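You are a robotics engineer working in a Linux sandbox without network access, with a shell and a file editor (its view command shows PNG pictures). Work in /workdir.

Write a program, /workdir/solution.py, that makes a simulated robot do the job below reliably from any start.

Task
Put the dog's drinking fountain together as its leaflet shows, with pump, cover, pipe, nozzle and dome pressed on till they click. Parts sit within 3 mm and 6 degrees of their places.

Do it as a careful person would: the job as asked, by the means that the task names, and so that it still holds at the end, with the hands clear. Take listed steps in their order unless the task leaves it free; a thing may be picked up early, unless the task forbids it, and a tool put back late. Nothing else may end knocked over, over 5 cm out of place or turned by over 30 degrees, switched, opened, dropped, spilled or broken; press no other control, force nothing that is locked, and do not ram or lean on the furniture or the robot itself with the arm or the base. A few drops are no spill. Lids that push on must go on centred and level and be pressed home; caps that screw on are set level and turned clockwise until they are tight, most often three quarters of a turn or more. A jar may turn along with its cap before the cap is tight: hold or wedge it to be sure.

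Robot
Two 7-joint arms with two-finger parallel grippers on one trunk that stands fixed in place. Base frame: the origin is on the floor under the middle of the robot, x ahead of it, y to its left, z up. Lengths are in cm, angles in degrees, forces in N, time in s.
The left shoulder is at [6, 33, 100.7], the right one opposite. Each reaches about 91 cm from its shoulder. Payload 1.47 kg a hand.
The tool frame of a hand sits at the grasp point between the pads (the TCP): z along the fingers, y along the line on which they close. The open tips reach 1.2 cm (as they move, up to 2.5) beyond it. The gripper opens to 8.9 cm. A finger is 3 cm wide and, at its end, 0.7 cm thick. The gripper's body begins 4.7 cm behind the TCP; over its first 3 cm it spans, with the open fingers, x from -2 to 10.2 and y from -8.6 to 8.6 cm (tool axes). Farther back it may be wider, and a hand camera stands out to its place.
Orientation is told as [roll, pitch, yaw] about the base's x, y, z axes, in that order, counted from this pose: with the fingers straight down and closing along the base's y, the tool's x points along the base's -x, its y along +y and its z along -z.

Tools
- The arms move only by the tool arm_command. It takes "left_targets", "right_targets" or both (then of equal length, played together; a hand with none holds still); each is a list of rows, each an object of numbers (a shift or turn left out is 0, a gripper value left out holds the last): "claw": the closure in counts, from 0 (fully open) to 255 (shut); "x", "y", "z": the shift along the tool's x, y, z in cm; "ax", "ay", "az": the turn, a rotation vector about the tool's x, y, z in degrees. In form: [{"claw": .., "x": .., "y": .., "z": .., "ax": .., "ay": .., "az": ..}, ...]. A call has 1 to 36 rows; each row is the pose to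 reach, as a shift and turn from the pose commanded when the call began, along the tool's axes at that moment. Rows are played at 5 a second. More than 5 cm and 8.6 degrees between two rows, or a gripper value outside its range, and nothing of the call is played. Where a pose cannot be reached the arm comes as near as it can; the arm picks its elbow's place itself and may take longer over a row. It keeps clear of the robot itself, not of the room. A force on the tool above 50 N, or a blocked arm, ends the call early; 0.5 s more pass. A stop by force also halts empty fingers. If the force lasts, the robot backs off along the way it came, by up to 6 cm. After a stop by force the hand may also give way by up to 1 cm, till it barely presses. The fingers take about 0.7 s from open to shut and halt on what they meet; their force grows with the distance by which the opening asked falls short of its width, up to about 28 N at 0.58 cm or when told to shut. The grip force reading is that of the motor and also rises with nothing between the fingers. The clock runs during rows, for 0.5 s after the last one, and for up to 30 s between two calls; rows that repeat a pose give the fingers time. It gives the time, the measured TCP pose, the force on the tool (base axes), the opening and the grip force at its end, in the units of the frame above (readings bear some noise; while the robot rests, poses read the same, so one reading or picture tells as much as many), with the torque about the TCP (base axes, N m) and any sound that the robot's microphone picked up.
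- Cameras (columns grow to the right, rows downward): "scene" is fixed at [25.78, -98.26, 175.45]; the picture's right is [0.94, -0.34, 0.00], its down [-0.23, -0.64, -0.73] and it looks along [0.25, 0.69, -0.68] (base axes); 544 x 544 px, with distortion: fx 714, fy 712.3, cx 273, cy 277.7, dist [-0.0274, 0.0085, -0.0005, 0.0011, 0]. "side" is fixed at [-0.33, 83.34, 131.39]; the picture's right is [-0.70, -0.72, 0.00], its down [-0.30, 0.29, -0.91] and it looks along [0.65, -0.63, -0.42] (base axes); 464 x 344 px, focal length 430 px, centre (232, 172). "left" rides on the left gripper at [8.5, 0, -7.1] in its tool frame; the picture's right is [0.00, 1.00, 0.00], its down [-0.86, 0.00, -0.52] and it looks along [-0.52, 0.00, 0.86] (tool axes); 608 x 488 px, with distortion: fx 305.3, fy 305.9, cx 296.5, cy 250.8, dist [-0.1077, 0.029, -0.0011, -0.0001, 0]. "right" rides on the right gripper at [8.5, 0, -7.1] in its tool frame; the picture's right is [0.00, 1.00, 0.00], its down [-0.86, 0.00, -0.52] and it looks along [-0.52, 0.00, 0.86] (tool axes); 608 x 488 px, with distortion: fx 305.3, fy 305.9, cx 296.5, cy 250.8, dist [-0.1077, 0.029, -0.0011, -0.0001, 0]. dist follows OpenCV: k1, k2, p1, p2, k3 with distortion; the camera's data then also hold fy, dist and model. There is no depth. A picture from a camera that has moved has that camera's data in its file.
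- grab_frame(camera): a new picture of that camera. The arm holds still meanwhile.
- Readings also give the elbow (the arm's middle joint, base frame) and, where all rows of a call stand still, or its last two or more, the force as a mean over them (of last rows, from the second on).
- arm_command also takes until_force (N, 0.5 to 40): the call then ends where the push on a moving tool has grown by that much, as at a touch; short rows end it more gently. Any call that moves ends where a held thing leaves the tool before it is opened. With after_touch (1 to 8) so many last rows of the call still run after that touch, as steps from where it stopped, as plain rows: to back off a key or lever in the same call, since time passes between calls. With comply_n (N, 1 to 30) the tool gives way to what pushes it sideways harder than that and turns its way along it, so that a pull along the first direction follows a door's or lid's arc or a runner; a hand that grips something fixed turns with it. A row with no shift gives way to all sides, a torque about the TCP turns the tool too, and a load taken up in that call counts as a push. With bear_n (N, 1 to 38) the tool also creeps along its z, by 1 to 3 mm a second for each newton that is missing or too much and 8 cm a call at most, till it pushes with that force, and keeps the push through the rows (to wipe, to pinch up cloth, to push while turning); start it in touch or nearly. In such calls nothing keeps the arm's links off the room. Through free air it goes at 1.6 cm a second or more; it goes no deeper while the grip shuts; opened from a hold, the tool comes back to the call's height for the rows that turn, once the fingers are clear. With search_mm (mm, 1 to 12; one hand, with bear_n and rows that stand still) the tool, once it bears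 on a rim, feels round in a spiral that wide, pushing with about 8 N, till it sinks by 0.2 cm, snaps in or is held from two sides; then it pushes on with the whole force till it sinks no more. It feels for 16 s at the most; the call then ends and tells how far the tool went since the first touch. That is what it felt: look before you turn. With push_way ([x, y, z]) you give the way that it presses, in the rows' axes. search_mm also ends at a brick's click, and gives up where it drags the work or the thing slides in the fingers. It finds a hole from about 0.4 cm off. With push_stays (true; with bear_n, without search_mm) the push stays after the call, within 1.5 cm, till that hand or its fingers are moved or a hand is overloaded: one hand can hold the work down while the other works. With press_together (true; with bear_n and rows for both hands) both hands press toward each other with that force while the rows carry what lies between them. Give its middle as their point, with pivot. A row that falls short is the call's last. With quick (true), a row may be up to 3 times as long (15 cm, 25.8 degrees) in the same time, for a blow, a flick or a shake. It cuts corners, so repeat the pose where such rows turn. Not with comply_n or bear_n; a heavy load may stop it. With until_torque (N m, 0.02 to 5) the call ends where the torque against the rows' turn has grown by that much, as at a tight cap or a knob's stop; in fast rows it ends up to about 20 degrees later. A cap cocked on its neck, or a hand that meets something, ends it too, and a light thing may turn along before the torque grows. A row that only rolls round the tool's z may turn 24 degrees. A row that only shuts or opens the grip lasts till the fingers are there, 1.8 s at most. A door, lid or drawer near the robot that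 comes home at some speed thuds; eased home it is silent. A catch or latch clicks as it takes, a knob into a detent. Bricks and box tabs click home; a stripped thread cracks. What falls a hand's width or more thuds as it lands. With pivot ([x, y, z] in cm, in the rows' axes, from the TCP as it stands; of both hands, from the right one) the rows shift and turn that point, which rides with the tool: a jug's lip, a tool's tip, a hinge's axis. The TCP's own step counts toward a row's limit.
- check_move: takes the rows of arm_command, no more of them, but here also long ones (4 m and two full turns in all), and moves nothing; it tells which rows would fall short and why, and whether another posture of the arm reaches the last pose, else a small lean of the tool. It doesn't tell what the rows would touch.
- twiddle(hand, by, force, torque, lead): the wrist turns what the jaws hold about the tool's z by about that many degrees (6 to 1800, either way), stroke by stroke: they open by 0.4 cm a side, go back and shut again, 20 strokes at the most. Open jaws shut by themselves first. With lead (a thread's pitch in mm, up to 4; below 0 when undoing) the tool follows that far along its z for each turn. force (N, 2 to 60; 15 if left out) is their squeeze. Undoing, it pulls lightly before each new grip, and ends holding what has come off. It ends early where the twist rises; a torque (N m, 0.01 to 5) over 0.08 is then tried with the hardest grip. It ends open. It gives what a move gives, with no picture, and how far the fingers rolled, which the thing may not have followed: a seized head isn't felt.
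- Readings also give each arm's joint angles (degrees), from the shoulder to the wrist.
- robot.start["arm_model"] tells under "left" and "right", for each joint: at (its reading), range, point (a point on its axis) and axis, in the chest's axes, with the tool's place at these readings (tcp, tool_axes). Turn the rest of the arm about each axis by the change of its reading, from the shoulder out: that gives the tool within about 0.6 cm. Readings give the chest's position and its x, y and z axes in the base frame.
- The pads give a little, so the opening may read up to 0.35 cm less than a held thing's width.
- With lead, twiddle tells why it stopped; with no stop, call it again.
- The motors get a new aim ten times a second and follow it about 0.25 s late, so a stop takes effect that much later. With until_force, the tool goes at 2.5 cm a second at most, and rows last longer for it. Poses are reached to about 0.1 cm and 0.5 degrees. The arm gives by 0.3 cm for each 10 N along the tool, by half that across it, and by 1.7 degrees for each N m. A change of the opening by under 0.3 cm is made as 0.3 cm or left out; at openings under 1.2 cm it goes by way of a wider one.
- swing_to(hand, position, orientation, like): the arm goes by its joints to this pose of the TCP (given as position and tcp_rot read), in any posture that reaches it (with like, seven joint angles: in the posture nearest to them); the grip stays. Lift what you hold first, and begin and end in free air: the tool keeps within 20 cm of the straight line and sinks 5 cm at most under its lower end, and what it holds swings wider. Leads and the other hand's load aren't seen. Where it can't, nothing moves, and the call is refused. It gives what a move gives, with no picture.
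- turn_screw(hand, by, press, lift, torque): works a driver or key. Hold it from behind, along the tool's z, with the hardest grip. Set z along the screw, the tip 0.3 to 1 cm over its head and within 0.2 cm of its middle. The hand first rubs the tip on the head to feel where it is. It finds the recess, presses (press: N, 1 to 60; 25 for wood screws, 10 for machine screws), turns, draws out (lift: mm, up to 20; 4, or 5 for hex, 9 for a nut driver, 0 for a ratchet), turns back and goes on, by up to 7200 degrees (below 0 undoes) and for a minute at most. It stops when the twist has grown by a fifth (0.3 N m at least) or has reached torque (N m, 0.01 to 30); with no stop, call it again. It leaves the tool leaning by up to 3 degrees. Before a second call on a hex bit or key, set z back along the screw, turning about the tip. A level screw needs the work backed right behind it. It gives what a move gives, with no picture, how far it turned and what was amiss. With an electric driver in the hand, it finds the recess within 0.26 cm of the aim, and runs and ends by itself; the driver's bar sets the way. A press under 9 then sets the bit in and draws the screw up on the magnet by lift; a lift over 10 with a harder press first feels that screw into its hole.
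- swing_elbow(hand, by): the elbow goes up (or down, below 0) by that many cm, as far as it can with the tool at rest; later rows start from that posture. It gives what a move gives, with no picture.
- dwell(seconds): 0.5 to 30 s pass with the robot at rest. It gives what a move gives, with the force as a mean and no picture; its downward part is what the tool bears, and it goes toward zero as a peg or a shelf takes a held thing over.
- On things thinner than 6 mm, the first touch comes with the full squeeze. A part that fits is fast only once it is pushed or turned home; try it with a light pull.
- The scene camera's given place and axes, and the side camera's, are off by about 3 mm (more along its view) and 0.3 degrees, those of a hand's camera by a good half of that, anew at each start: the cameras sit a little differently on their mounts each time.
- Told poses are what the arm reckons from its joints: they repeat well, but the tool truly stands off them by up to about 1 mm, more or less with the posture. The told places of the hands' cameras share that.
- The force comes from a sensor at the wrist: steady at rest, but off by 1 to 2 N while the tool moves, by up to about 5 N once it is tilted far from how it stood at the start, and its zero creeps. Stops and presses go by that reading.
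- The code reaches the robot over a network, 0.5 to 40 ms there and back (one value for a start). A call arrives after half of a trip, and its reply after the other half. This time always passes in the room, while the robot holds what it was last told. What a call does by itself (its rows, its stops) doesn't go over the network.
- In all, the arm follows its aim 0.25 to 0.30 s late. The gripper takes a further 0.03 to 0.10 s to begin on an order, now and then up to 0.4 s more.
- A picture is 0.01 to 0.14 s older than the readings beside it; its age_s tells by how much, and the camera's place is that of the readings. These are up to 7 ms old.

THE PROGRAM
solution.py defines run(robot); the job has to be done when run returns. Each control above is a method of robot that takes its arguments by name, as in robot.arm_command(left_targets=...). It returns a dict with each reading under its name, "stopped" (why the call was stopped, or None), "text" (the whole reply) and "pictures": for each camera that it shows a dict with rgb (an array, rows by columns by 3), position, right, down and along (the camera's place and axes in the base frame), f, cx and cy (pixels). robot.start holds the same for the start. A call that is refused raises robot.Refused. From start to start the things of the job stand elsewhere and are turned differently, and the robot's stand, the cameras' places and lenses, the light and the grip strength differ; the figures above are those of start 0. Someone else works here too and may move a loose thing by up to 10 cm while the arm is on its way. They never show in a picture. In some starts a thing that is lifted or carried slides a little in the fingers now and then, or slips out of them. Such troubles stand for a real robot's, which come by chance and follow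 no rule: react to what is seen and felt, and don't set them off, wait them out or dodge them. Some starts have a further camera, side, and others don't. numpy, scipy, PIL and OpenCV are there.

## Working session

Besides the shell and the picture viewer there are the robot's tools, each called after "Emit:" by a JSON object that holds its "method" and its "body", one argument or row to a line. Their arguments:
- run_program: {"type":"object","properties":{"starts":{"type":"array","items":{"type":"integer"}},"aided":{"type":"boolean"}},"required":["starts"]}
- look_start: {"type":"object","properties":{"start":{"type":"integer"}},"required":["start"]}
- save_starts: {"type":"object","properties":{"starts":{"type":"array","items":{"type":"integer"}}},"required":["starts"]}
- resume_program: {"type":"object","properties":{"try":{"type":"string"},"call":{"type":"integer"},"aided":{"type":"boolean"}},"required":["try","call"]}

Start 0 reads:
t: 0.0
left_position: [43.2, 25.19, 103.34]
left_tcp_rot: [0.0, 0.0, 0.0]
left_ft_force: [0.0, 0.0, 0.0]
left_ft_torque: [0.0, 0.0, 0.0]
left_gripper_width: 8.88
left_grip_force: 0.1
left_joint angles: [71.7, -31.4, -47.8, 124.2, -23.2, 79.0, -146.9]
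left_elbow: [5.9, 45.9, 127.49]
right_position: [36.53, -14.11, 109.95]
right_tcp_rot: [0.0, 0.0, -0.1]
right_ft_force: [0.0, 0.0, 0.0]
right_ft_torque: [0.0, 0.0, 0.0]
right_gripper_width: 8.88
right_grip_force: 0.1
right_joint angles: [58.2, -24.6, -20.3, 117.3, -8.3, 86.0, -139.8]
right_elbow: [3.49, -40.49, 129.39]
chest position: [-0.02, -0.01, 100.7]
chest axes: [[1.0, -0.0004, 0.0], [0.0004, 1.0, 0.0], [0.0, 0.0, 1.0]]
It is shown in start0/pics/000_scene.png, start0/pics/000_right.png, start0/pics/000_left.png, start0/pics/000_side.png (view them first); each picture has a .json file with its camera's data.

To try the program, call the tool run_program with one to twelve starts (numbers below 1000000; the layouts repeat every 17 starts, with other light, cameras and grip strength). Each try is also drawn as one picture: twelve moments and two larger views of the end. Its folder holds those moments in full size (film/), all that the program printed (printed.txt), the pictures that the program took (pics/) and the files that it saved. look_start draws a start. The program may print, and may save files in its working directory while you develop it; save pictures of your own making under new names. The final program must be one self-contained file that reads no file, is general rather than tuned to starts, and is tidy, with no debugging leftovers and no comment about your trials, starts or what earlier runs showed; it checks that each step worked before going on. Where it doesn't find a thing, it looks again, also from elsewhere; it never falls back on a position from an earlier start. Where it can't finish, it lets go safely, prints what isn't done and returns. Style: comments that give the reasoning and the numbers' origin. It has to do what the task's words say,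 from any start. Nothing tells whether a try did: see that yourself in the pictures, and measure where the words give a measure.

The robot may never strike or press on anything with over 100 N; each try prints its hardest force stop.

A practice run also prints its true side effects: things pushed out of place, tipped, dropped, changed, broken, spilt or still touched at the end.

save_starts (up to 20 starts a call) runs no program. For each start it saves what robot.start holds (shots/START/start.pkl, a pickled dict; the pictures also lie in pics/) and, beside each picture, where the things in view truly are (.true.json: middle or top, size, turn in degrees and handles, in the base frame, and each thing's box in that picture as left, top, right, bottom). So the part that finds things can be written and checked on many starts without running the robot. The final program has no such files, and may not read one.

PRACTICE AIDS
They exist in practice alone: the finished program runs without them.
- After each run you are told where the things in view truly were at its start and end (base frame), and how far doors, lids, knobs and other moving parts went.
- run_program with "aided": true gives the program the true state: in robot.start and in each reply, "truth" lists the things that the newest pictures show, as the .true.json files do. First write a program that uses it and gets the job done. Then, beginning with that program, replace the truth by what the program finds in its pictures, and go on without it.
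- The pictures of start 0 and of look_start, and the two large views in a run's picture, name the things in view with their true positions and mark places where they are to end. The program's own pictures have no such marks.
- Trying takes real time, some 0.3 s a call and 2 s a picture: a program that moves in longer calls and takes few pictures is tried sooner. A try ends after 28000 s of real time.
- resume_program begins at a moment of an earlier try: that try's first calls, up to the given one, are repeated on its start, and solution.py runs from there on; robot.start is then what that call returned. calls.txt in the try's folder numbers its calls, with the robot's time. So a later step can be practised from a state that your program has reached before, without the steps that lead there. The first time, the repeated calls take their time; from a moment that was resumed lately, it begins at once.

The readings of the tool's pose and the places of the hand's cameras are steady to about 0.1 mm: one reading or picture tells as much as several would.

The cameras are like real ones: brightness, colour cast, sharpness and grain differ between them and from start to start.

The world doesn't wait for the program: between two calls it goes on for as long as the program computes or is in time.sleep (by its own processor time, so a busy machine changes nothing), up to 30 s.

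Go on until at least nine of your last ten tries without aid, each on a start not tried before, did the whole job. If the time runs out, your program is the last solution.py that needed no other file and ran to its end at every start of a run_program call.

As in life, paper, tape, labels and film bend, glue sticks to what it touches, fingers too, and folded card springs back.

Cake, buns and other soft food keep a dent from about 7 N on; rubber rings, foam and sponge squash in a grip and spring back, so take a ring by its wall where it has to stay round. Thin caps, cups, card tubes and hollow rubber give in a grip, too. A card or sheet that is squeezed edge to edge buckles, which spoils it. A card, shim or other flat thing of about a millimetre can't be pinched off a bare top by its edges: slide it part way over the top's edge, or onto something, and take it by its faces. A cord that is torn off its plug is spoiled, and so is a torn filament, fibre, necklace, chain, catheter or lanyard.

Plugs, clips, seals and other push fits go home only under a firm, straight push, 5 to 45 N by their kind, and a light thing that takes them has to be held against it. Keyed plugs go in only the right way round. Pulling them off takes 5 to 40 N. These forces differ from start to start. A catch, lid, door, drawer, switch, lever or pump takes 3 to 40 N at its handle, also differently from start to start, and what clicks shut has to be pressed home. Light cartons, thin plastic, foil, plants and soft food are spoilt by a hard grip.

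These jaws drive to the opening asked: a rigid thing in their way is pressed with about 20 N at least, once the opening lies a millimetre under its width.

```bash
cd /workdir; ls -laR . | head -50; cat start0/pics/*.json; nproc; free -g; python3 --version
```

```text
.:
total 16
drwxr-xr-x  4 agent agent 4096 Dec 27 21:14 .
drwxr-xr-x 22 root  root  4096 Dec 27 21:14 ..
drwxr-xr-x  2 agent agent 4096 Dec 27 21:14 pics
drwxr-xr-x  3 agent agent 4096 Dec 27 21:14 start0

./pics:
total 8
drwxr-xr-x 2 agent agent 4096 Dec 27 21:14 .
drwxr-xr-x 4 agent agent 4096 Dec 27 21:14 ..

./start0:
total 12
drwxr-xr-x 3 agent agent 4096 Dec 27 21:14 .
drwxr-xr-x 4 agent agent 4096 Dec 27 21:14 ..
drwxr-xr-x 2 agent agent 4096 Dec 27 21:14 pics

./start0/pics:
total 1548
drwxr-xr-x 2 agent agent   4096 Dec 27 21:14 .
drwxr-xr-x 3 agent agent   4096 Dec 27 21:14 ..
-rw-r--r-- 1 agent agent    272 Jan  1  1970 000_left.json
-rw-r--r-- 1 agent agent 368066 Jan  1  1970 000_left.png
-rw-r--r-- 1 agent agent    275 Jan  1  1970 000_right.json
-rw-r--r-- 1 agent agent 483664 Jan  1  1970 000_right.png
-rw-r--r-- 1 agent agent    276 Jan  1  1970 000_scene.json
-rw-r--r-- 1 agent agent 442474 Jan  1  1970 000_scene.png
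-rw-r--r-- 1 agent agent    196 Jan  1  1970 000_side.json
-rw-r--r-- 1 agent agent 257401 Jan  1  1970 000_side.png
{"position": [34.72, 25.28, 110.42], "right": [0.0009, 1.0, -0.0003], "down": [0.8548, -0.0006, 0.519], "along": [0.519, -0.0008, -0.8548], "f": 305.3, "cx": 296.5, "cy": 250.8, "fy": 305.9, "dist": [-0.1077, 0.029, -0.0011, -0.0001, 0], "model": "radial", "age_s": 0.121}{"position": [28.06, -14.14, 117.05], "right": [0.0017, 1.0, -0.0005], "down": [0.8551, -0.0012, 0.5185], "along": [0.5185, -0.0014, -0.8551], "f": 305.3, "cx": 296.5, "cy": 250.8, "fy": 305.9, "dist": [-0.1077, 0.029, -0.0011, -0.0001, 0], "model": "radial", "age_s": 0.115}{"position": [25.78, -98.26, 175.45], "right": [0.9387, -0.3446, 0.0], "down": [-0.2348, -0.6397, -0.7319], "along": [0.2522, 0.6871, -0.6814], "f": 714.0, "cx": 273.0, "cy": 277.7, "fy": 712.3, "dist": [-0.0274, 0.0085, -0.0005, 0.0011, 0], "model": "radial", "age_s": 0.119}{"position": [-0.33, 83.34, 131.39], "right": [-0.6972, -0.7168, 0.0], "down": [-0.3007, 0.2924, -0.9078], "along": [0.6507, -0.633, -0.4194], "f": 430.5, "cx": 232.0, "cy": 172.0, "age_s": 0.095}2
               total        used        free      shared  buff/cache   available
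Mem:               3           0           3           0           0           3
Swap:              0           0           0
Python 3.13.15
```

View /workdir/start0/pics/000_scene.png

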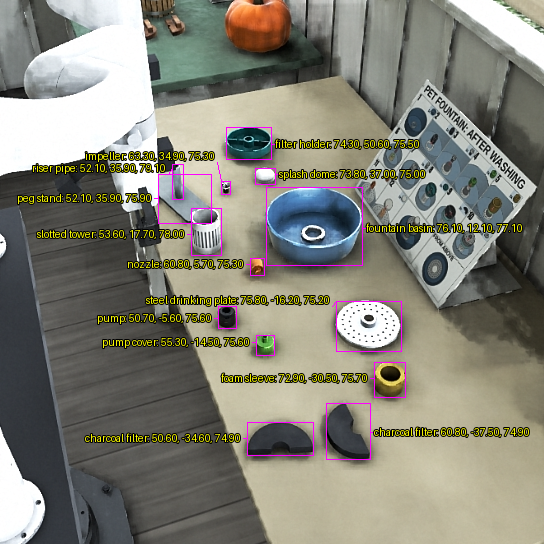

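View /workdir/start0/pics/000_right.png

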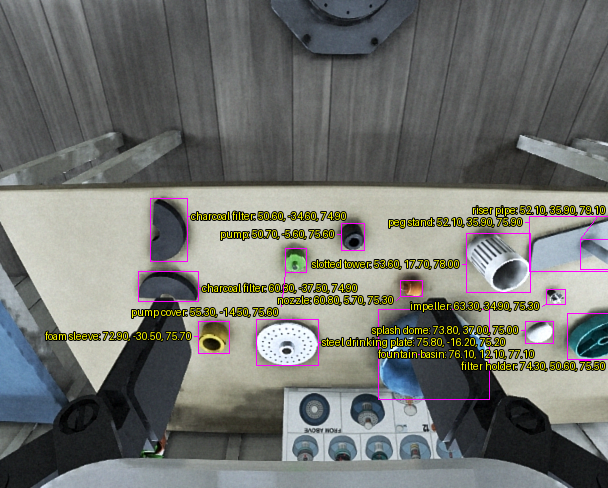

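View /workdir/start0/pics/000_left.png

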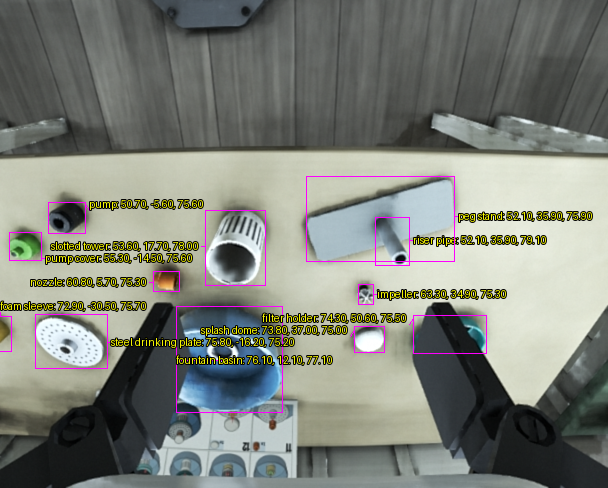

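View /workdir/start0/pics/000_side.png

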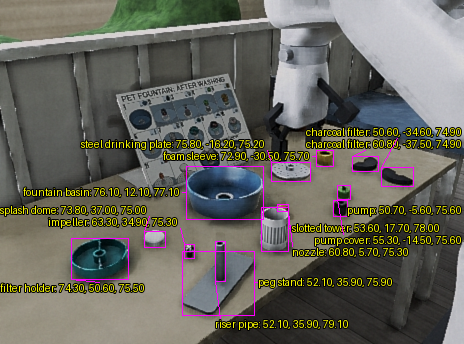

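Emit:
{"method": "save_starts", "body": {
  "starts": [0,1,2,3,4,5,6,7,8,9,10,11,12,13,14,15,16]
}}

```text
shots/0: start.pkl, pics/000_scene.true.json, pics/000_right.true.json, pics/000_left.true.json, pics/000_side.true.json
shots/1: start.pkl, pics/000_scene.true.json, pics/000_right.true.json, pics/000_left.true.json, pics/000_side.true.json
shots/2: start.pkl, pics/000_scene.true.json, pics/000_right.true.json, pics/000_left.true.json, pics/000_side.true.json
shots/3: start.pkl, pics/000_scene.true.json, pics/000_right.true.json, pics/000_left.true.json, pics/000_side.true.json
shots/4: start.pkl, pics/000_scene.true.json, pics/000_right.true.json, pics/000_left.true.json, pics/000_side.true.json
shots/5: start.pkl, pics/000_scene.true.json, pics/000_right.true.json, pics/000_left.true.json, pics/000_side.true.json
shots/6: start.pkl, pics/000_scene.true.json, pics/000_right.true.json, pics/000_left.true.json, pics/000_side.true.json
shots/7: start.pkl, pics/000_scene.true.json, pics/000_right.true.json, pics/000_left.true.json, pics/000_side.true.json
shots/8: start.pkl, pics/000_scene.true.json, pics/000_right.true.json, pics/000_left.true.json, pics/000_side.true.json
shots/9: start.pkl, pics/000_scene.true.json, pics/000_right.true.json, pics/000_left.true.json, pics/000_side.true.json
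shots/10: start.pkl, pics/000_scene.true.json, pics/000_right.true.json, pics/000_left.true.json, pics/000_side.true.json
shots/11: start.pkl, pics/000_scene.true.json, pics/000_right.true.json, pics/000_left.true.json, pics/000_side.true.json
shots/12: start.pkl, pics/000_scene.true.json, pics/000_right.true.json, pics/000_left.true.json, pics/000_side.true.json
shots/13: start.pkl, pics/000_scene.true.json, pics/000_right.true.json, pics/000_left.true.json, pics/000_side.true.json
shots/14: start.pkl, pics/000_scene.true.json, pics/000_right.true.json, pics/000_left.true.json, pics/000_side.true.json
shots/15: start.pkl, pics/000_scene.true.json, pics/000_right.true.json, pics/000_left.true.json, pics/000_side.true.json
shots/16: start.pkl, pics/000_scene.true.json, pics/000_right.true.json, pics/000_left.true.json, pics/000_side.true.json
```

```bash
cd /workdir; ls shots shots/0 shots/0/pics; cat shots/0/pics/000_scene.true.json; python3 -c "
import pickle
d=pickle.load(open('shots/0/start.pkl','rb'))
for k,v in d.items():
    if k=='pictures':
        for c,p in v.items(): print(c,{a:(b if a!='rgb' else b.shape) for a,b in p.items()})
    else: print(k,repr(v))
"; pip list 2>/dev/null
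```

```text
shots:
0
1
10
11
12
13
14
15
16
2
3
4
5
6
7
8
9

shots/0:
pics
start.pkl

shots/0/pics:
000_left.json
000_left.png
000_left.true.json
000_right.json
000_right.png
000_right.true.json
000_scene.json
000_scene.png
000_scene.true.json
000_side.json
000_side.png
000_side.true.json
{"time_s": 0.0, "things": [{"name": "fountain basin", "centre": [76.1, 12.1, 77.1], "size": [20.8, 20.5, 6.3], "yaw": 78.0, "tilt": 0, "foot_top_z": [74.0, 80.3], "box": [266, 187, 362, 265]}, {"name": "impeller", "centre": [63.3, 34.9, 75.3], "size": [2.2, 2.2, 2.5], "yaw": -136.0, "tilt": 0, "foot_top_z": [74.0, 76.5], "box": [221, 181, 230, 194]}, {"name": "foam sleeve", "centre": [72.9, -30.5, 75.7], "size": [5.2, 5.2, 3.4], "yaw": -67.0, "tilt": 0, "foot_top_z": [74.0, 77.4], "box": [374, 362, 405, 397]}, {"name": "slotted tower", "centre": [53.6, 17.7, 78.0], "size": [6.0, 6.0, 8.0], "yaw": -70.0, "tilt": 0, "foot_top_z": [74.0, 82.0], "box": [191, 208, 221, 255]}, {"name": "filter holder", "centre": [74.3, 50.6, 75.5], "size": [11.6, 11.6, 3.0], "yaw": 152.0, "tilt": 0, "foot_top_z": [74.0, 77.0], "box": [226, 127, 271, 159]}, {"name": "charcoal filter", "centre": [60.8, -37.5, 74.9], "size": [10.7, 5.1, 1.7], "yaw": 88.0, "tilt": 0, "foot_top_z": [74.0, 75.7], "box": [326, 403, 370, 459]}, {"name": "charcoal filter", "centre": [50.6, -34.6, 74.9], "size": [10.7, 5.1, 1.7], "yaw": -17.0, "tilt": 0, "foot_top_z": [74.0, 75.7], "box": [247, 422, 313, 455]}, {"name": "steel drinking plate", "centre": [75.8, -16.2, 75.2], "size": [12.4, 12.4, 2.4], "yaw": -45.0, "tilt": 0, "foot_top_z": [74.0, 76.4], "box": [336, 301, 401, 351]}, {"name": "pump", "centre": [50.7, -5.6, 75.6], "size": [3.4, 3.4, 3.2], "yaw": 8.0, "tilt": 0, "foot_top_z": [74.0, 77.2], "box": [218, 306, 236, 328]}, {"name":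 "pump cover", "centre": [55.3, -14.5, 75.6], "size": [3.4, 3.4, 3.2], "yaw": -63.0, "tilt": 0, "foot_top_z": [74.0, 77.2], "box": [256, 335, 274, 355]}, {"name": "riser pipe", "centre": [52.1, 35.9, 79.1], "size": [1.8, 1.8, 8.6], "yaw": -72.0, "tilt": 0, "foot_top_z": [74.8, 83.4], "box": [172, 164, 183, 199]}, {"name": "nozzle", "centre": [60.8, 5.7, 75.3], "size": [2.6, 2.6, 3.2], "yaw": -100.0, "tilt": 90, "foot_top_z": [74.0, 76.6], "box": [250, 258, 264, 275]}, {"name": "splash dome", "centre": [73.8, 37.0, 75.0], "size": [4.8, 4.8, 2.1], "yaw": 61.0, "tilt": 0, "foot_top_z": [74.0, 76.1], "box": [255, 168, 275, 184]}, {"name": "peg stand", "centre": [52.1, 35.9, 75.9], "size": [19.0, 7.0, 3.8], "yaw": -72.0, "tilt": 0, "foot_top_z": [74.0, 77.8], "box": [158, 174, 211, 223]}]}stopped None
text 't: 0.0\nleft_position: [43.2, 25.19, 103.34]\nleft_tcp_rot: [0.0, 0.0, 0.0]\nleft_ft_force: [0.0, 0.0, 0.0]\nleft_ft_torque: [0.0, 0.0, 0.0]\nleft_gripper_width: 8.88\nleft_grip_force: 0.1\nleft_joint angles: [71.7, -31.4, -47.8, 124.2, -23.2, 79.0, -146.9]\nleft_elbow: [5.9, 45.9, 127.49]\nright_position: [36.53, -14.11, 109.95]\nright_tcp_rot: [0.0, 0.0, -0.1]\nright_ft_force: [0.0, 0.0, 0.0]\nright_ft_torque: [0.0, 0.0, 0.0]\nright_gripper_width: 8.88\nright_grip_force: 0.1\nright_joint angles: [58.2, -24.6, -20.3, 117.3, -8.3, 86.0, -139.8]\nright_elbow: [3.49, -40.49, 129.39]\nchest position: [-0.02, -0.01, 100.7]\nchest axes: [[1.0, -0.0004, 0.0], [0.0004, 1.0, 0.0], [0.0, 0.0, 1.0]]'
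t 0.0
left_position [43.2, 25.19, 103.34]
left_tcp_rot [0.0, 0.0, 0.0]
left_ft_force [0.0, 0.0, 0.0]
left_ft_torque [0.0, 0.0, 0.0]
left_gripper_width 8.88
left_grip_force 0.1
left_joint angles [71.7, -31.4, -47.8, 124.2, -23.2, 79.0, -146.9]
left_elbow [5.9, 45.9, 127.49]
right_position [36.53, -14.11, 109.95]
right_tcp_rot [0.0, 0.0, -0.1]
right_ft_force [0.0, 0.0, 0.0]
right_ft_torque [0.0, 0.0, 0.0]
right_gripper_width 8.88
right_grip_force 0.1
right_joint angles [58.2, -24.6, -20.3, 117.3, -8.3, 86.0, -139.8]
right_elbow [3.49, -40.49, 129.39]
chest position [-0.02, -0.01, 100.7]
chest axes [[1.0, -0.0004, 0.0], [0.0004, 1.0, 0.0], [0.0, 0.0, 1.0]]
scene {'position': array([ 25.78, -98.26, 175.45]), 'right': array([ 0.9387, -0.3446,  0.    ]), 'down': array([-0.2348, -0.6397, -0.7319]), 'along': array([ 0.2522,  0.6871, -0.6814]), 'f': 714.0, 'cx': 273.0, 'cy': 277.7, 'fy': 712.3, 'dist': array([-0.0274,  0.0085, -0.0005,  0.0011,  0.    ]), 'model': 'radial', 'age_s': 0.119, 'rgb': (544, 544, 3)}
right {'position': array([ 28.06, -14.14, 117.05]), 'right': array([ 1.7e-03,  1.0e+00, -5.0e-04]), 'down': array([ 0.8551, -0.0012,  0.5185]), 'along': array([ 0.5185, -0.0014, -0.8551]), 'f': 305.3, 'cx': 296.5, 'cy': 250.8, 'fy': 305.9, 'dist': array([-1.077e-01,  2.900e-02, -1.100e-03, -1.000e-04,  0.000e+00]), 'model': 'radial', 'age_s': 0.115, 'rgb': (488, 608, 3)}
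left {'position': array([ 34.72,  25.28, 110.42]), 'right': array([ 9.e-04,  1.e+00, -3.e-04]), 'down': array([ 8.548e-01, -6.000e-04,  5.190e-01]), 'along': array([ 5.190e-01, -8.000e-04, -8.548e-01]), 'f': 305.3, 'cx': 296.5, 'cy': 250.8, 'fy': 305.9, 'dist': array([-1.077e-01,  2.900e-02, -1.100e-03, -1.000e-04,  0.000e+00]), 'model': 'radial', 'age_s': 0.121, 'rgb': (488, 608, 3)}
side {'position': array([ -0.33,  83.34, 131.39]), 'right': array([-0.6972, -0.7168,  0.    ]), 'down': array([-0.3007,  0.2924, -0.9078]), 'along': array([ 0.6507, -0.633 , -0.4194]), 'f': 430.5, 'cx': 232.0, 'cy': 172.0, 'age_s': 0.095, 'rgb': (344, 464, 3)}
arm_model {'left': {'at': [71.71, -31.43, -47.82, 124.21, -23.19, 79.01, -146.91], 'range': [[-175.0, 175.0], [-116.0, 118.0], [-175.0, 175.0], [-3.0, 181.0], [-175.0, 175.0], [-95.0, 178.0], [-175.0, 175.0]], 'point': [[6.0, 33.0, 0.0], [6.0, 33.0, 0.0], [1.2, 47.51, 25.0], [5.84, 45.87, 26.84], [36.82, 29.34, 27.32], [36.82, 29.34, 27.32], [43.19, 25.19, 17.62]], 'axis': [[0.0, 0.0, -1.0], [0.9495, 0.3139, 0.0], [0.1637, -0.4952, -0.8532], [0.4391, 0.8111, -0.3865], [-0.8226, 0.5359, 0.1901], [0.5459, 0.8379, 0.0001], [-0.0005, 0.0001, 1.0]], 'slides': [False, False, False, False, False, False, False], 'tcp': [43.19, 25.18, 2.64], 'tool_axes': [[-1.0, -0.0001, -0.0005], [-0.0001, 1.0, -0.0001], [0.0005, -0.0001, -1.0]]}, 'right': {'at': [58.17, -24.57, -20.3, 117.29, -8.34, 85.99, -139.81], 'range': [[-175.0, 175.0], [-116.0, 118.0], [-175.0, 175.0], [-3.0, 181.0], [-175.0, 175.0], [-95.0, 178.0], [-175.0, 175.0]], 'point': [[6.0, -33.0, 0.0], [6.0, -33.0, 0.0], [-0.42, -43.35, 26.65], [3.48, -40.51, 28.69], [30.73, -18.98, 33.93], [30.73, -18.98, 33.93], [36.54, -14.08, 24.23]], 'axis': [[0.0, 0.0, 1.0], [-0.8496, 0.5274, 0.0], [-0.2193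, -0.3532, 0.9095], [-0.6304, 0.7628, 0.1443], [0.7623, 0.6433, -0.0705], [-0.645, 0.7642, -0.0004], [-0.0001, -0.0006, -1.0]], 'slides': [False, False, False, False, False, False, False], 'tcp': [36.54, -14.09, 9.25], 'tool_axes': [[-1.0, 0.0005, 0.0001], [0.0005, 1.0, -0.0006], [-0.0001, -0.0006, -1.0]]}}
```

```bash
cd /workdir; python3 -c "
import json,pickle,os,glob
for s in range(17):
    d=pickle.load(open(f'shots/{s}/start.pkl','rb'))
    print('=== start',s,list(d['pictures']), d['left_position'],d['left_tcp_rot'],d['right_position'],d['right_tcp_rot'],d['chest position'], d['pictures']['scene']['position'],d['pictures']['scene']['rgb'].shape,d['pictures']['scene']['f'],d['pictures']['left']['rgb'].shape,d['pictures']['left']['f'])
    seen={}
    for f in glob.glob(f'shots/{s}/pics/*.true.json'):
        for t in json.load(open(f))['things']:
            seen[(t['name'],tuple(t['centre']))]=t
    for k,t in sorted(seen.items()):
        print('  ',t['name'][:14].ljust(14),t['centre'],t['size'],t['yaw'],t['tilt'],t['foot_top_z'][0],{a:b for a,b in t.items() if a not in ('name','centre','size','yaw','tilt','foot_top_z','box')} or '')
" > /tmp/all.txt; head -c 9000 /tmp/all.txt; grep === /tmp/all.txt; python3 -m pip list 2>/dev/null; python3 -c "import cv2,scipy,numpy;print(cv2.__version__,scipy.__version__,numpy.__version__)"; which gcc g++ cc
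```

```text
=== start 0 ['scene', 'right', 'left', 'side'] [43.2, 25.19, 103.34] [0.0, 0.0, 0.0] [36.53, -14.11, 109.95] [0.0, 0.0, -0.1] [-0.02, -0.01, 100.7] [ 25.78 -98.26 175.45] (544, 544, 3) 714.0 (488, 608, 3) 305.3
   charcoal filte [50.6, -34.6, 74.9] [10.7, 5.1, 1.7] -17.0 0 74.0 
   charcoal filte [60.8, -37.5, 74.9] [10.7, 5.1, 1.7] 88.0 0 74.0 
   filter holder  [74.3, 50.6, 75.5] [11.6, 11.6, 3.0] 152.0 0 74.0 
   foam sleeve    [72.9, -30.5, 75.7] [5.2, 5.2, 3.4] -67.0 0 74.0 
   fountain basin [76.1, 12.1, 77.1] [20.8, 20.5, 6.3] 78.0 0 74.0 
   impeller       [63.3, 34.9, 75.3] [2.2, 2.2, 2.5] -136.0 0 74.0 
   nozzle         [60.8, 5.7, 75.3] [2.6, 2.6, 3.2] -100.0 90 74.0 
   peg stand      [52.1, 35.9, 75.9] [19.0, 7.0, 3.8] -72.0 0 74.0 
   pump           [50.7, -5.6, 75.6] [3.4, 3.4, 3.2] 8.0 0 74.0 
   pump cover     [55.3, -14.5, 75.6] [3.4, 3.4, 3.2] -63.0 0 74.0 
   riser pipe     [52.1, 35.9, 79.1] [1.8, 1.8, 8.6] -72.0 0 74.8 
   slotted tower  [53.6, 17.7, 78.0] [6.0, 6.0, 8.0] -70.0 0 74.0 
   splash dome    [73.8, 37.0, 75.0] [4.8, 4.8, 2.1] 61.0 0 74.0 
   steel drinking [75.8, -16.2, 75.2] [12.4, 12.4, 2.4] -45.0 0 74.0 
=== start 1 ['scene', 'right', 'left', 'side'] [44.03, 14.22, 101.2] [0.0, 0.0, -0.1] [41.62, -20.21, 103.5] [0.0, -0.1, -0.1] [0.01, 0.01, 100.69] [ 32.36 -72.35 153.34] (544, 544, 3) 615.5 (488, 608, 3) 305.3
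   charcoal filte [57.1, -16.2, 74.9] [10.7, 5.1, 1.7] -35.0 0 74.0 
   charcoal filte [72.9, -42.3, 74.9] [10.7, 5.1, 1.7] -17.0 0 74.0 
   filter holder  [67.0, 24.4, 75.5] [11.6, 11.6, 3.0] 169.0 0 74.0 
   foam sleeve    [52.3, -35.1, 75.7] [5.2, 5.2, 3.4] 165.0 0 74.0 
   fountain basin [70.6, 4.2, 77.1] [20.8, 20.5, 6.3] -98.0 0 74.0 
   impeller       [77.5, 25.2, 75.3] [2.2, 2.2, 2.5] 27.0 0 74.0 
   nozzle         [62.4, 35.2, 75.3] [2.6, 2.6, 3.2] 173.0 90 74.0 
   peg stand      [53.7, 23.9, 75.9] [19.0, 7.0, 3.8] -91.0 0 74.0 
   pump           [69.5, -32.6, 75.6] [3.4, 3.4, 3.2] -136.0 0 74.0 
   pump cover     [60.0, -29.9, 75.6] [3.4, 3.4, 3.2] -50.0 0 74.0 
   riser pipe     [53.7, 23.9, 79.1] [1.8, 1.8, 8.6] -91.0 0 74.8 
   slotted tower  [53.8, 5.7, 78.0] [6.0, 6.0, 8.0] 15.0 0 74.0 
   splash dome    [81.4, 42.7, 75.0] [4.8, 4.8, 2.1] 124.0 0 74.0 
   steel drinking [87.0, -23.3, 75.2] [12.4, 12.4, 2.4] 127.0 0 74.0 
=== start 2 ['scene', 'right', 'left', 'side'] [39.49, 24.1, 105.02] [0.0, 0.0, 0.1] [37.32, -11.8, 108.31] [0.0, 0.0, 0.0] [-0.01, -0.01, 100.69] [ 35.41 -64.35 160.59] (544, 544, 3) 504.6 (488, 608, 3) 305.3
   charcoal filte [59.2, -37.7, 74.9] [10.7, 5.1, 1.7] -101.0 0 74.0 
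   charcoal filte [61.4, -13.8, 74.9] [10.7, 5.1, 1.7] 97.0 0 74.0 
   filter holder  [68.1, 46.8, 75.5] [11.6, 11.6, 3.0] 157.0 0 74.0 
   foam sleeve    [50.9, -21.3, 75.7] [5.2, 5.2, 3.4] 32.0 0 74.0 
   fountain basin [70.6, 6.5, 77.1] [20.8, 20.5, 6.3] -9.0 0 74.0 
   impeller       [53.9, 6.0, 75.3] [2.2, 2.2, 2.5] -154.0 0 74.0 
   nozzle         [62.2, 26.6, 75.3] [2.6, 2.6, 3.2] 169.0 90 74.0 
   peg stand      [49.4, 30.2, 75.9] [19.0, 7.0, 3.8] -83.0 0 74.0 
   pump           [79.6, -30.1, 75.6] [3.4, 3.4, 3.2] 47.0 0 74.0 
   pump cover     [48.4, -4.4, 75.6] [3.4, 3.4, 3.2] 135.0 0 74.0 
   riser pipe     [49.4, 30.2, 79.1] [1.8, 1.8, 8.6] -83.0 0 74.8 
   slotted tower  [84.2, 28.8, 78.0] [6.0, 6.0, 8.0] -155.0 0 74.0 
   splash dome    [61.9, 34.5, 75.0] [4.8, 4.8, 2.1] 161.0 0 74.0 
   steel drinking [76.1, -14.5, 75.2] [12.4, 12.4, 2.4] 74.0 0 74.0 
=== start 3 ['scene', 'right', 'left', 'side'] [36.73, 13.63, 108.59] [0.1, -0.1, -0.2] [45.09, -23.13, 100.74] [0.0, 0.0, -0.1] [0.01, 0.01, 100.69] [ 35.92  75.15 165.52] (544, 544, 3) 466.7 (488, 608, 3) 305.3
   charcoal filte [60.0, -21.6, 74.9] [10.7, 5.1, 1.7] -70.0 0 74.0 
   charcoal filte [64.4, -43.5, 74.9] [10.7, 5.1, 1.7] 89.0 0 74.0 
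   filter holder  [84.1, 39.8, 75.5] [11.6, 11.6, 3.0] 146.0 0 74.0 
   foam sleeve    [54.4, -37.3, 75.7] [5.2, 5.2, 3.4] -69.0 0 74.0 
   fountain basin [66.1, 1.5, 77.1] [20.8, 20.5, 6.3] -94.0 0 74.0 
   impeller       [56.7, 38.1, 75.3] [2.2, 2.2, 2.5] -91.0 0 74.0 
   nozzle         [53.5, 44.4, 75.3] [2.6, 2.6, 3.2] 18.0 90 74.0 
   peg stand      [48.7, 20.0, 75.9] [19.0, 7.0, 3.8] -93.0 0 74.0 
   pump           [51.9, -14.4, 75.6] [3.4, 3.4, 3.2] 4.0 0 74.0 
   pump cover     [44.4, -0.7, 75.6] [3.4, 3.4, 3.2] 30.0 0 74.0 
   riser pipe     [48.7, 20.0, 79.1] [1.8, 1.8, 8.6] -93.0 0 74.8 
   slotted tower  [62.8, 24.0, 78.0] [6.0, 6.0, 8.0] 59.0 0 74.0 
   splash dome    [91.3, 21.1, 75.0] [4.8, 4.8, 2.1] 153.0 0 74.0 
   steel drinking [74.9, -25.3, 75.2] [12.4, 12.4, 2.4] 169.0 0 74.0 
=== start 4 ['scene', 'right', 'left', 'side'] [38.48, 25.59, 108.51] [0.1, -0.1, -0.1] [45.12, -10.45, 105.15] [0.0, 0.0, 0.2] [-0.0, 0.0, 100.69] [ 38.8   92.46 142.14] (544, 544, 3) 507.9 (488, 608, 3) 305.3
   charcoal filte [50.2, -34.6, 74.9] [10.7, 5.1, 1.7] 3.0 0 74.0 
   charcoal filte [53.3, -23.7, 74.9] [10.7, 5.1, 1.7] 16.0 0 74.0 
   filter holder  [74.6, 45.0, 75.5] [11.6, 11.6, 3.0] 57.0 0 74.0 
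   foam sleeve    [64.1, -8.1, 75.7] [5.2, 5.2, 3.4] -95.0 0 74.0 
   fountain basin [67.1, 6.7, 77.1] [20.8, 20.5, 6.3] 90.0 0 74.0 
   impeller       [58.4, 20.8, 75.3] [2.2, 2.2, 2.5] 150.0 0 74.0 
   nozzle         [80.5, 32.5, 75.3] [2.6, 2.6, 3.2] -83.0 90 74.0 
   peg stand      [50.4, 33.5, 75.9] [19.0, 7.0, 3.8] -82.0 0 74.0 
   pump           [48.9, -10.7, 75.6] [3.4, 3.4, 3.2] 74.0 0 74.0 
   pump cover     [49.5, 19.8, 75.6] [3.4, 3.4, 3.2] 164.0 0 74.0 
   riser pipe     [50.4, 33.5, 79.1] [1.8, 1.8, 8.6] -82.0 0 74.8 
   slotted tower  [71.1, 25.2, 78.0] [6.0, 6.0, 8.0] 97.0 0 74.0 
   splash dome    [82.9, 24.2, 75.0] [4.8, 4.8, 2.1] -67.0 0 74.0 
   steel drinking [77.3, -19.9, 75.2] [12.4, 12.4, 2.4] 111.0 0 74.0 
=== start 5 ['scene', 'right', 'left', 'side'] [32.38, 63.16, 104.22] [0.0, -0.1, -0.1] [37.22, -12.32, 107.85] [0.0, 0.0, -0.2] [0.0, 0.0, 100.68] [ 11.86  82.54 202.96] (544, 544, 3) 714.0 (488, 608, 3) 305.3
   charcoal filte [45.4, 10.1, 74.9] [10.7, 5.1, 1.7] 60.0 0 74.0 
   charcoal filte [62.3, -23.0, 74.9] [10.7, 5.1, 1.7] 52.0 0 74.0 
   filter holder  [71.0, 42.3, 75.5] [11.6, 11.6, 3.0] -166.0 0 74.0 
   foam sleeve    [51.8, -30.8, 75.7] [5.2, 5.2, 3.4] 167.0 0 74.0 
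   fountain basin [68.5, 9.2, 77.1] [20.8, 20.5, 6.3] -5.0 0 74.0 
   impeller       [53.2, 25.7, 76.1] [2.2, 2.2, 2.5] -9.0 0 74.8 
   nozzle         [63.2, 28.4, 75.3] [2.6, 2.6, 3.2] 89.0 125 73.0 
   pump           [72.3, -35.2, 75.6] [3.4, 3.4, 3.2] -68.0 0 74.0 
   pump cover     [57.5, -10.6, 75.6] [3.4, 3.4, 3.2] -165.0 0 74.0 
   riser pipe     [53.8, 32.1, 79.1] [1.8, 1.8, 8.6] -75.0 0 74.8 
   slotted tower  [67.5, 26.7, 78.0] [6.0, 6.0, 8.0] 171.0 0 74.0 
   splash dome    [84.0, 31.5, 75.0] [4.8, 4.8, 2.1] -93.0 0 74.0 
   steel drinking [80.7, -20.2, 75.2] [12.4, 12.4, 2.4] 108.0 0 74.0 
=== start 6 ['scene', 'right', 'left', 'side'] [37.48, 11.39, 108.29] [0.0, 0.0, 0.0] [43.2, -16.68, 101.61] [0.0, -0.2, -0.1] [-0.01, 0.01, 100.69] [ 26.52  66.53 161.88] (544, 544, 3) 613.1 (488, 608, 3) 305.3
   charcoal filte [46.9, -4.4, 74.9] [10.7, 5.1, 1.7] 135.0 0 74.0 
   charcoal filte [52.9, -37.5, 74.9] [10.7, 5.1, 1.7] 7.0 0 74.0 
   filter holder  [77.5, 40.0, 75.5] [11.6, 11.6, 3.0] -116.0 0 74.0 
   foam sleeve    [61.4, -25.2, 75.7] [5.2, 5.2, 3.4] 108.0 0 74.0 
   fountain basin [66.6, 0.9, 77.1] [20.8, 20.5, 6.3] -170.0 0 74.0 
   impeller       [55.8, 40.1, 75.3] [2.2, 2.2, 2.5] -156.0 0 74.0 
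   nozzle         [82.5, 13.5, 75.3] [2.6, 2.6, 3.2] 33.0 90 74.0 
   peg stand      [49.4, 24.8, 75.9] [19.0, 7.0, 3.8] -89.0 0 74.0 
   pump           [52.4, -24.1, 75.6] [3.4, 3.4, 3.2] -127.0 0 74.0 
   pump cover     [63.6, -40.1, 75.6] [3.4, 3.4, 3.2] -133.0 0 74.0 
   riser pipe     [49.4, 24.8, 79.1] [1.8, 1.8, 8.6] -89.0 0 74.8 
   slotted tower  [61.2, 25.0, 78.0] [6.0, 6.0, 8.0] -171.0 0 74.0 
   splash dome    [73.5, 26.6, 75.0] [4.8, 4.8, 2.1] -80.0 0 74.0 
   steel drinking [75.7, -24.0, 75.2] [12.4, 12.4, 2.4] 29.0 0 74.0 
=== start 7 ['scene', 'right', 'left', 'side'] [57.3, 30.83, 101.4] [0.0, 0.0, 0.0] [43.87, -14.55, 99.37] [0.1, 0.0, 0.0] [0.01, -0.01, 100.71] [ 18.14 -34.89 219.9 ] (544, 544, 3) 714.0 (488, 608, 3) 305.3
   charcoal filte [46.5, 0.9, 74.9] [10.7, 5.1, 1.7] 127.0 0 74.0 
   charcoal filte [64.3, -37.4, 74.9] [10.7, 5.1, 1.7] -60.0 0 74.0 
   filter holder  [72.7, 49.3, 75.5] [11.6, 11.6, 3.0] 65.0 0 74.0 
   foam sleeve    [44.7, -16.2, 75.7] [5.2, 5.2, 3.4] 59.0 0 74.0 
   fountain basin [66.9, 9.6, 77.1] [20.8, 20.5, 6.3] -84.0 0 74.0 
   impeller       [47.4, 27.1, 75.3] [2.2, 2.2, 2.5] -102.0 0 74.0 
   nozzle         [48.6, 42.3, 75.8] [2.6, 2.6, 3.2] -177.0 67 74.0 
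   peg stand      [53.4, 34.7, 75.9] [19.0, 7.0, 3.8] -87.0 0 74.0 
   pump           [48.3, 19.9, 75.6] [3.4, 3.4, 3.2] -113.0 0 74.0 
   pump cover     [51.6, -27.5, 75.6] [3.4, 3.4, 3.2] -150.0 0 74.0 
   riser pipe     [53.4, 34.7, 79.1] [1.8, 1.8, 8.6] -87.=== start 0 ['scene', 'right', 'left', 'side'] [43.2, 25.19, 103.34] [0.0, 0.0, 0.0] [36.53, -14.11, 109.95] [0.0, 0.0, -0.1] [-0.02, -0.01, 100.7] [ 25.78 -98.26 175.45] (544, 544, 3) 714.0 (488, 608, 3) 305.3
=== start 1 ['scene', 'right', 'left', 'side'] [44.03, 14.22, 101.2] [0.0, 0.0, -0.1] [41.62, -20.21, 103.5] [0.0, -0.1, -0.1] [0.01, 0.01, 100.69] [ 32.36 -72.35 153.34] (544, 544, 3) 615.5 (488, 608, 3) 305.3
=== start 2 ['scene', 'right', 'left', 'side'] [39.49, 24.1, 105.02] [0.0, 0.0, 0.1] [37.32, -11.8, 108.31] [0.0, 0.0, 0.0] [-0.01, -0.01, 100.69] [ 35.41 -64.35 160.59] (544, 544, 3) 504.6 (488, 608, 3) 305.3
=== start 3 ['scene', 'right', 'left', 'side'] [36.73, 13.63, 108.59] [0.1, -0.1, -0.2] [45.09, -23.13, 100.74] [0.0, 0.0, -0.1] [0.01, 0.01, 100.69] [ 35.92  75.15 165.52] (544, 544, 3) 466.7 (488, 608, 3) 305.3
=== start 4 ['scene', 'right', 'left', 'side'] [38.48, 25.59, 108.51] [0.1, -0.1, -0.1] [45.12, -10.45, 105.15] [0.0, 0.0, 0.2] [-0.0, 0.0, 100.69] [ 38.8   92.46 142.14] (544, 544, 3) 507.9 (488, 608, 3) 305.3
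=== start 5 ['scene', 'right', 'left', 'side'] [32.38, 63.16, 104.22] [0.0, -0.1, -0.1] [37.22, -12.32, 107.85] [0.0, 0.0, -0.2] [0.0, 0.0, 100.68] [ 11.86  82.54 202.96] (544, 544, 3) 714.0 (488, 608, 3) 305.3
=== start 6 ['scene', 'right', 'left', 'side'] [37.48, 11.39, 108.29] [0.0, 0.0, 0.0] [43.2, -16.68, 101.61] [0.0, -0.2, -0.1] [-0.01, 0.01, 100.69] [ 26.52  66.53 161.88] (544, 544, 3) 613.1 (488, 608, 3) 305.3
=== start 7 ['scene', 'right', 'left', 'side'] [57.3, 30.83, 101.4] [0.0, 0.0, 0.0] [43.87, -14.55, 99.37] [0.1, 0.0, 0.0] [0.01, -0.01, 100.71] [ 18.14 -34.89 219.9 ] (544, 544, 3) 714.0 (488, 608, 3) 305.3
=== start 8 ['scene', 'right', 'left', 'side'] [40.24, 22.9, 108.59] [0.0, 0.0, 0.0] [44.62, -11.99, 100.03] [0.0, 0.1, 0.1] [0.01, 0.01, 100.69] [ 17.75 -74.62 146.96] (544, 544, 3) 641.1 (488, 608, 3) 305.3
=== start 9 ['scene', 'right', 'left', 'side'] [43.83, 15.01, 102.99] [0.0, 0.0, -0.1] [42.14, -19.11, 106.2] [0.0, 0.0, -0.1] [0.01, -0.01, 100.68] [ 41.22 -72.09 157.84] (544, 544, 3) 477.4 (488, 608, 3) 305.3
=== start 10 ['scene', 'right', 'left', 'side'] [45.25, 9.7, 105.02] [0.0, 0.0, 0.0] [49.16, -23.24, 99.65] [0.0, 0.0, 0.0] [-0.01, -0.0, 100.7] [123.19  15.71 161.49] (544, 544, 3) 482.7 (488, 608, 3) 305.3
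=== start 11 ['scene', 'right', 'left', 'side'] [42.87, 17.42, 100.02] [-0.1, 0.0, 0.0] [42.36, -18.66, 106.09] [0.0, -0.1, -0.1] [0.01, 0.0, 100.7] [ 35.84  94.27 140.41] (544, 544, 3) 547.2 (488, 608, 3) 305.3
=== start 12 ['scene', 'right', 'left', 'side'] [35.31, 60.31, 110.26] [0.0, 0.0, 0.0] [43.29, -16.39, 100.19] [0.0, 0.0, 0.0] [0.0, -0.01, 100.7] [ 50.96 -84.02 156.56] (544, 544, 3) 529.8 (488, 608, 3) 305.3
=== start 13 ['scene', 'right', 'left', 'side'] [46.08, 4.19, 101.74] [0.0, 0.1, 0.0] [38.73, -25.26, 110.28] [0.3, -0.1, 0.1] [0.0, -0.0, 100.69] [ 18.22 -80.15 140.96] (544, 544, 3) 578.7 (488, 608, 3) 305.3
=== start 14 ['scene', 'right', 'left', 'side'] [43.87, 24.52, 104.33] [0.0, 0.0, -0.1] [43.63, -15.49, 105.5] [0.0, -0.1, -0.1] [-0.01, -0.01, 100.7] [ 49.91  83.67 153.15] (544, 544, 3) 488.0 (488, 608, 3) 305.3
=== start 15 ['scene', 'right', 'left', 'side'] [42.13, 19.15, 108.52] [0.0, 0.0, 0.0] [37.57, -10.93, 106.88] [-0.2, 0.2, 0.0] [-0.0, -0.0, 100.7] [ 45.65 -61.5  156.03] (544, 544, 3) 517.3 (488, 608, 3) 305.3
=== start 16 ['scene', 'right', 'left', 'side'] [41.1, 21.26, 107.04] [0.0, 0.0, 0.0] [45.45, -8.84, 99.51] [0.0, 0.0, -0.1] [-0.01, -0.01, 100.71] [ 34.25 101.09 141.04] (544, 544, 3) 530.7 (488, 608, 3) 305.3
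4.12.0 1.16.1 2.3.5which: no gcc in (/usr/local/sbin:/usr/local/bin:/usr/sbin:/usr/bin:/sbin:/bin)
which: no g++ in (/usr/local/sbin:/usr/local/bin:/usr/sbin:/usr/bin:/sbin:/bin)
which: no cc in (/usr/local/sbin:/usr/local/bin:/usr/sbin:/usr/bin:/sbin:/bin)
```

```bash
cd /workdir; mkdir -p tmp; python3 -c "
import cv2,numpy as np
ims=[cv2.resize(cv2.imread(f'shots/{s}/pics/000_scene.png'),(500,500),interpolation=cv2.INTER_AREA) for s in range(17)]
cv2.imwrite('tmp/m1.png',np.vstack([np.hstack(ims[0:3]),np.hstack(ims[3:6]),np.hstack(ims[6:9])]))
ims.append(ims[0]*0)
cv2.imwrite('tmp/m2.png',np.vstack([np.hstack(ims[9:12]),np.hstack(ims[12:15]),np.hstack(ims[15:18])]))
"
```

```text
(no output)
```

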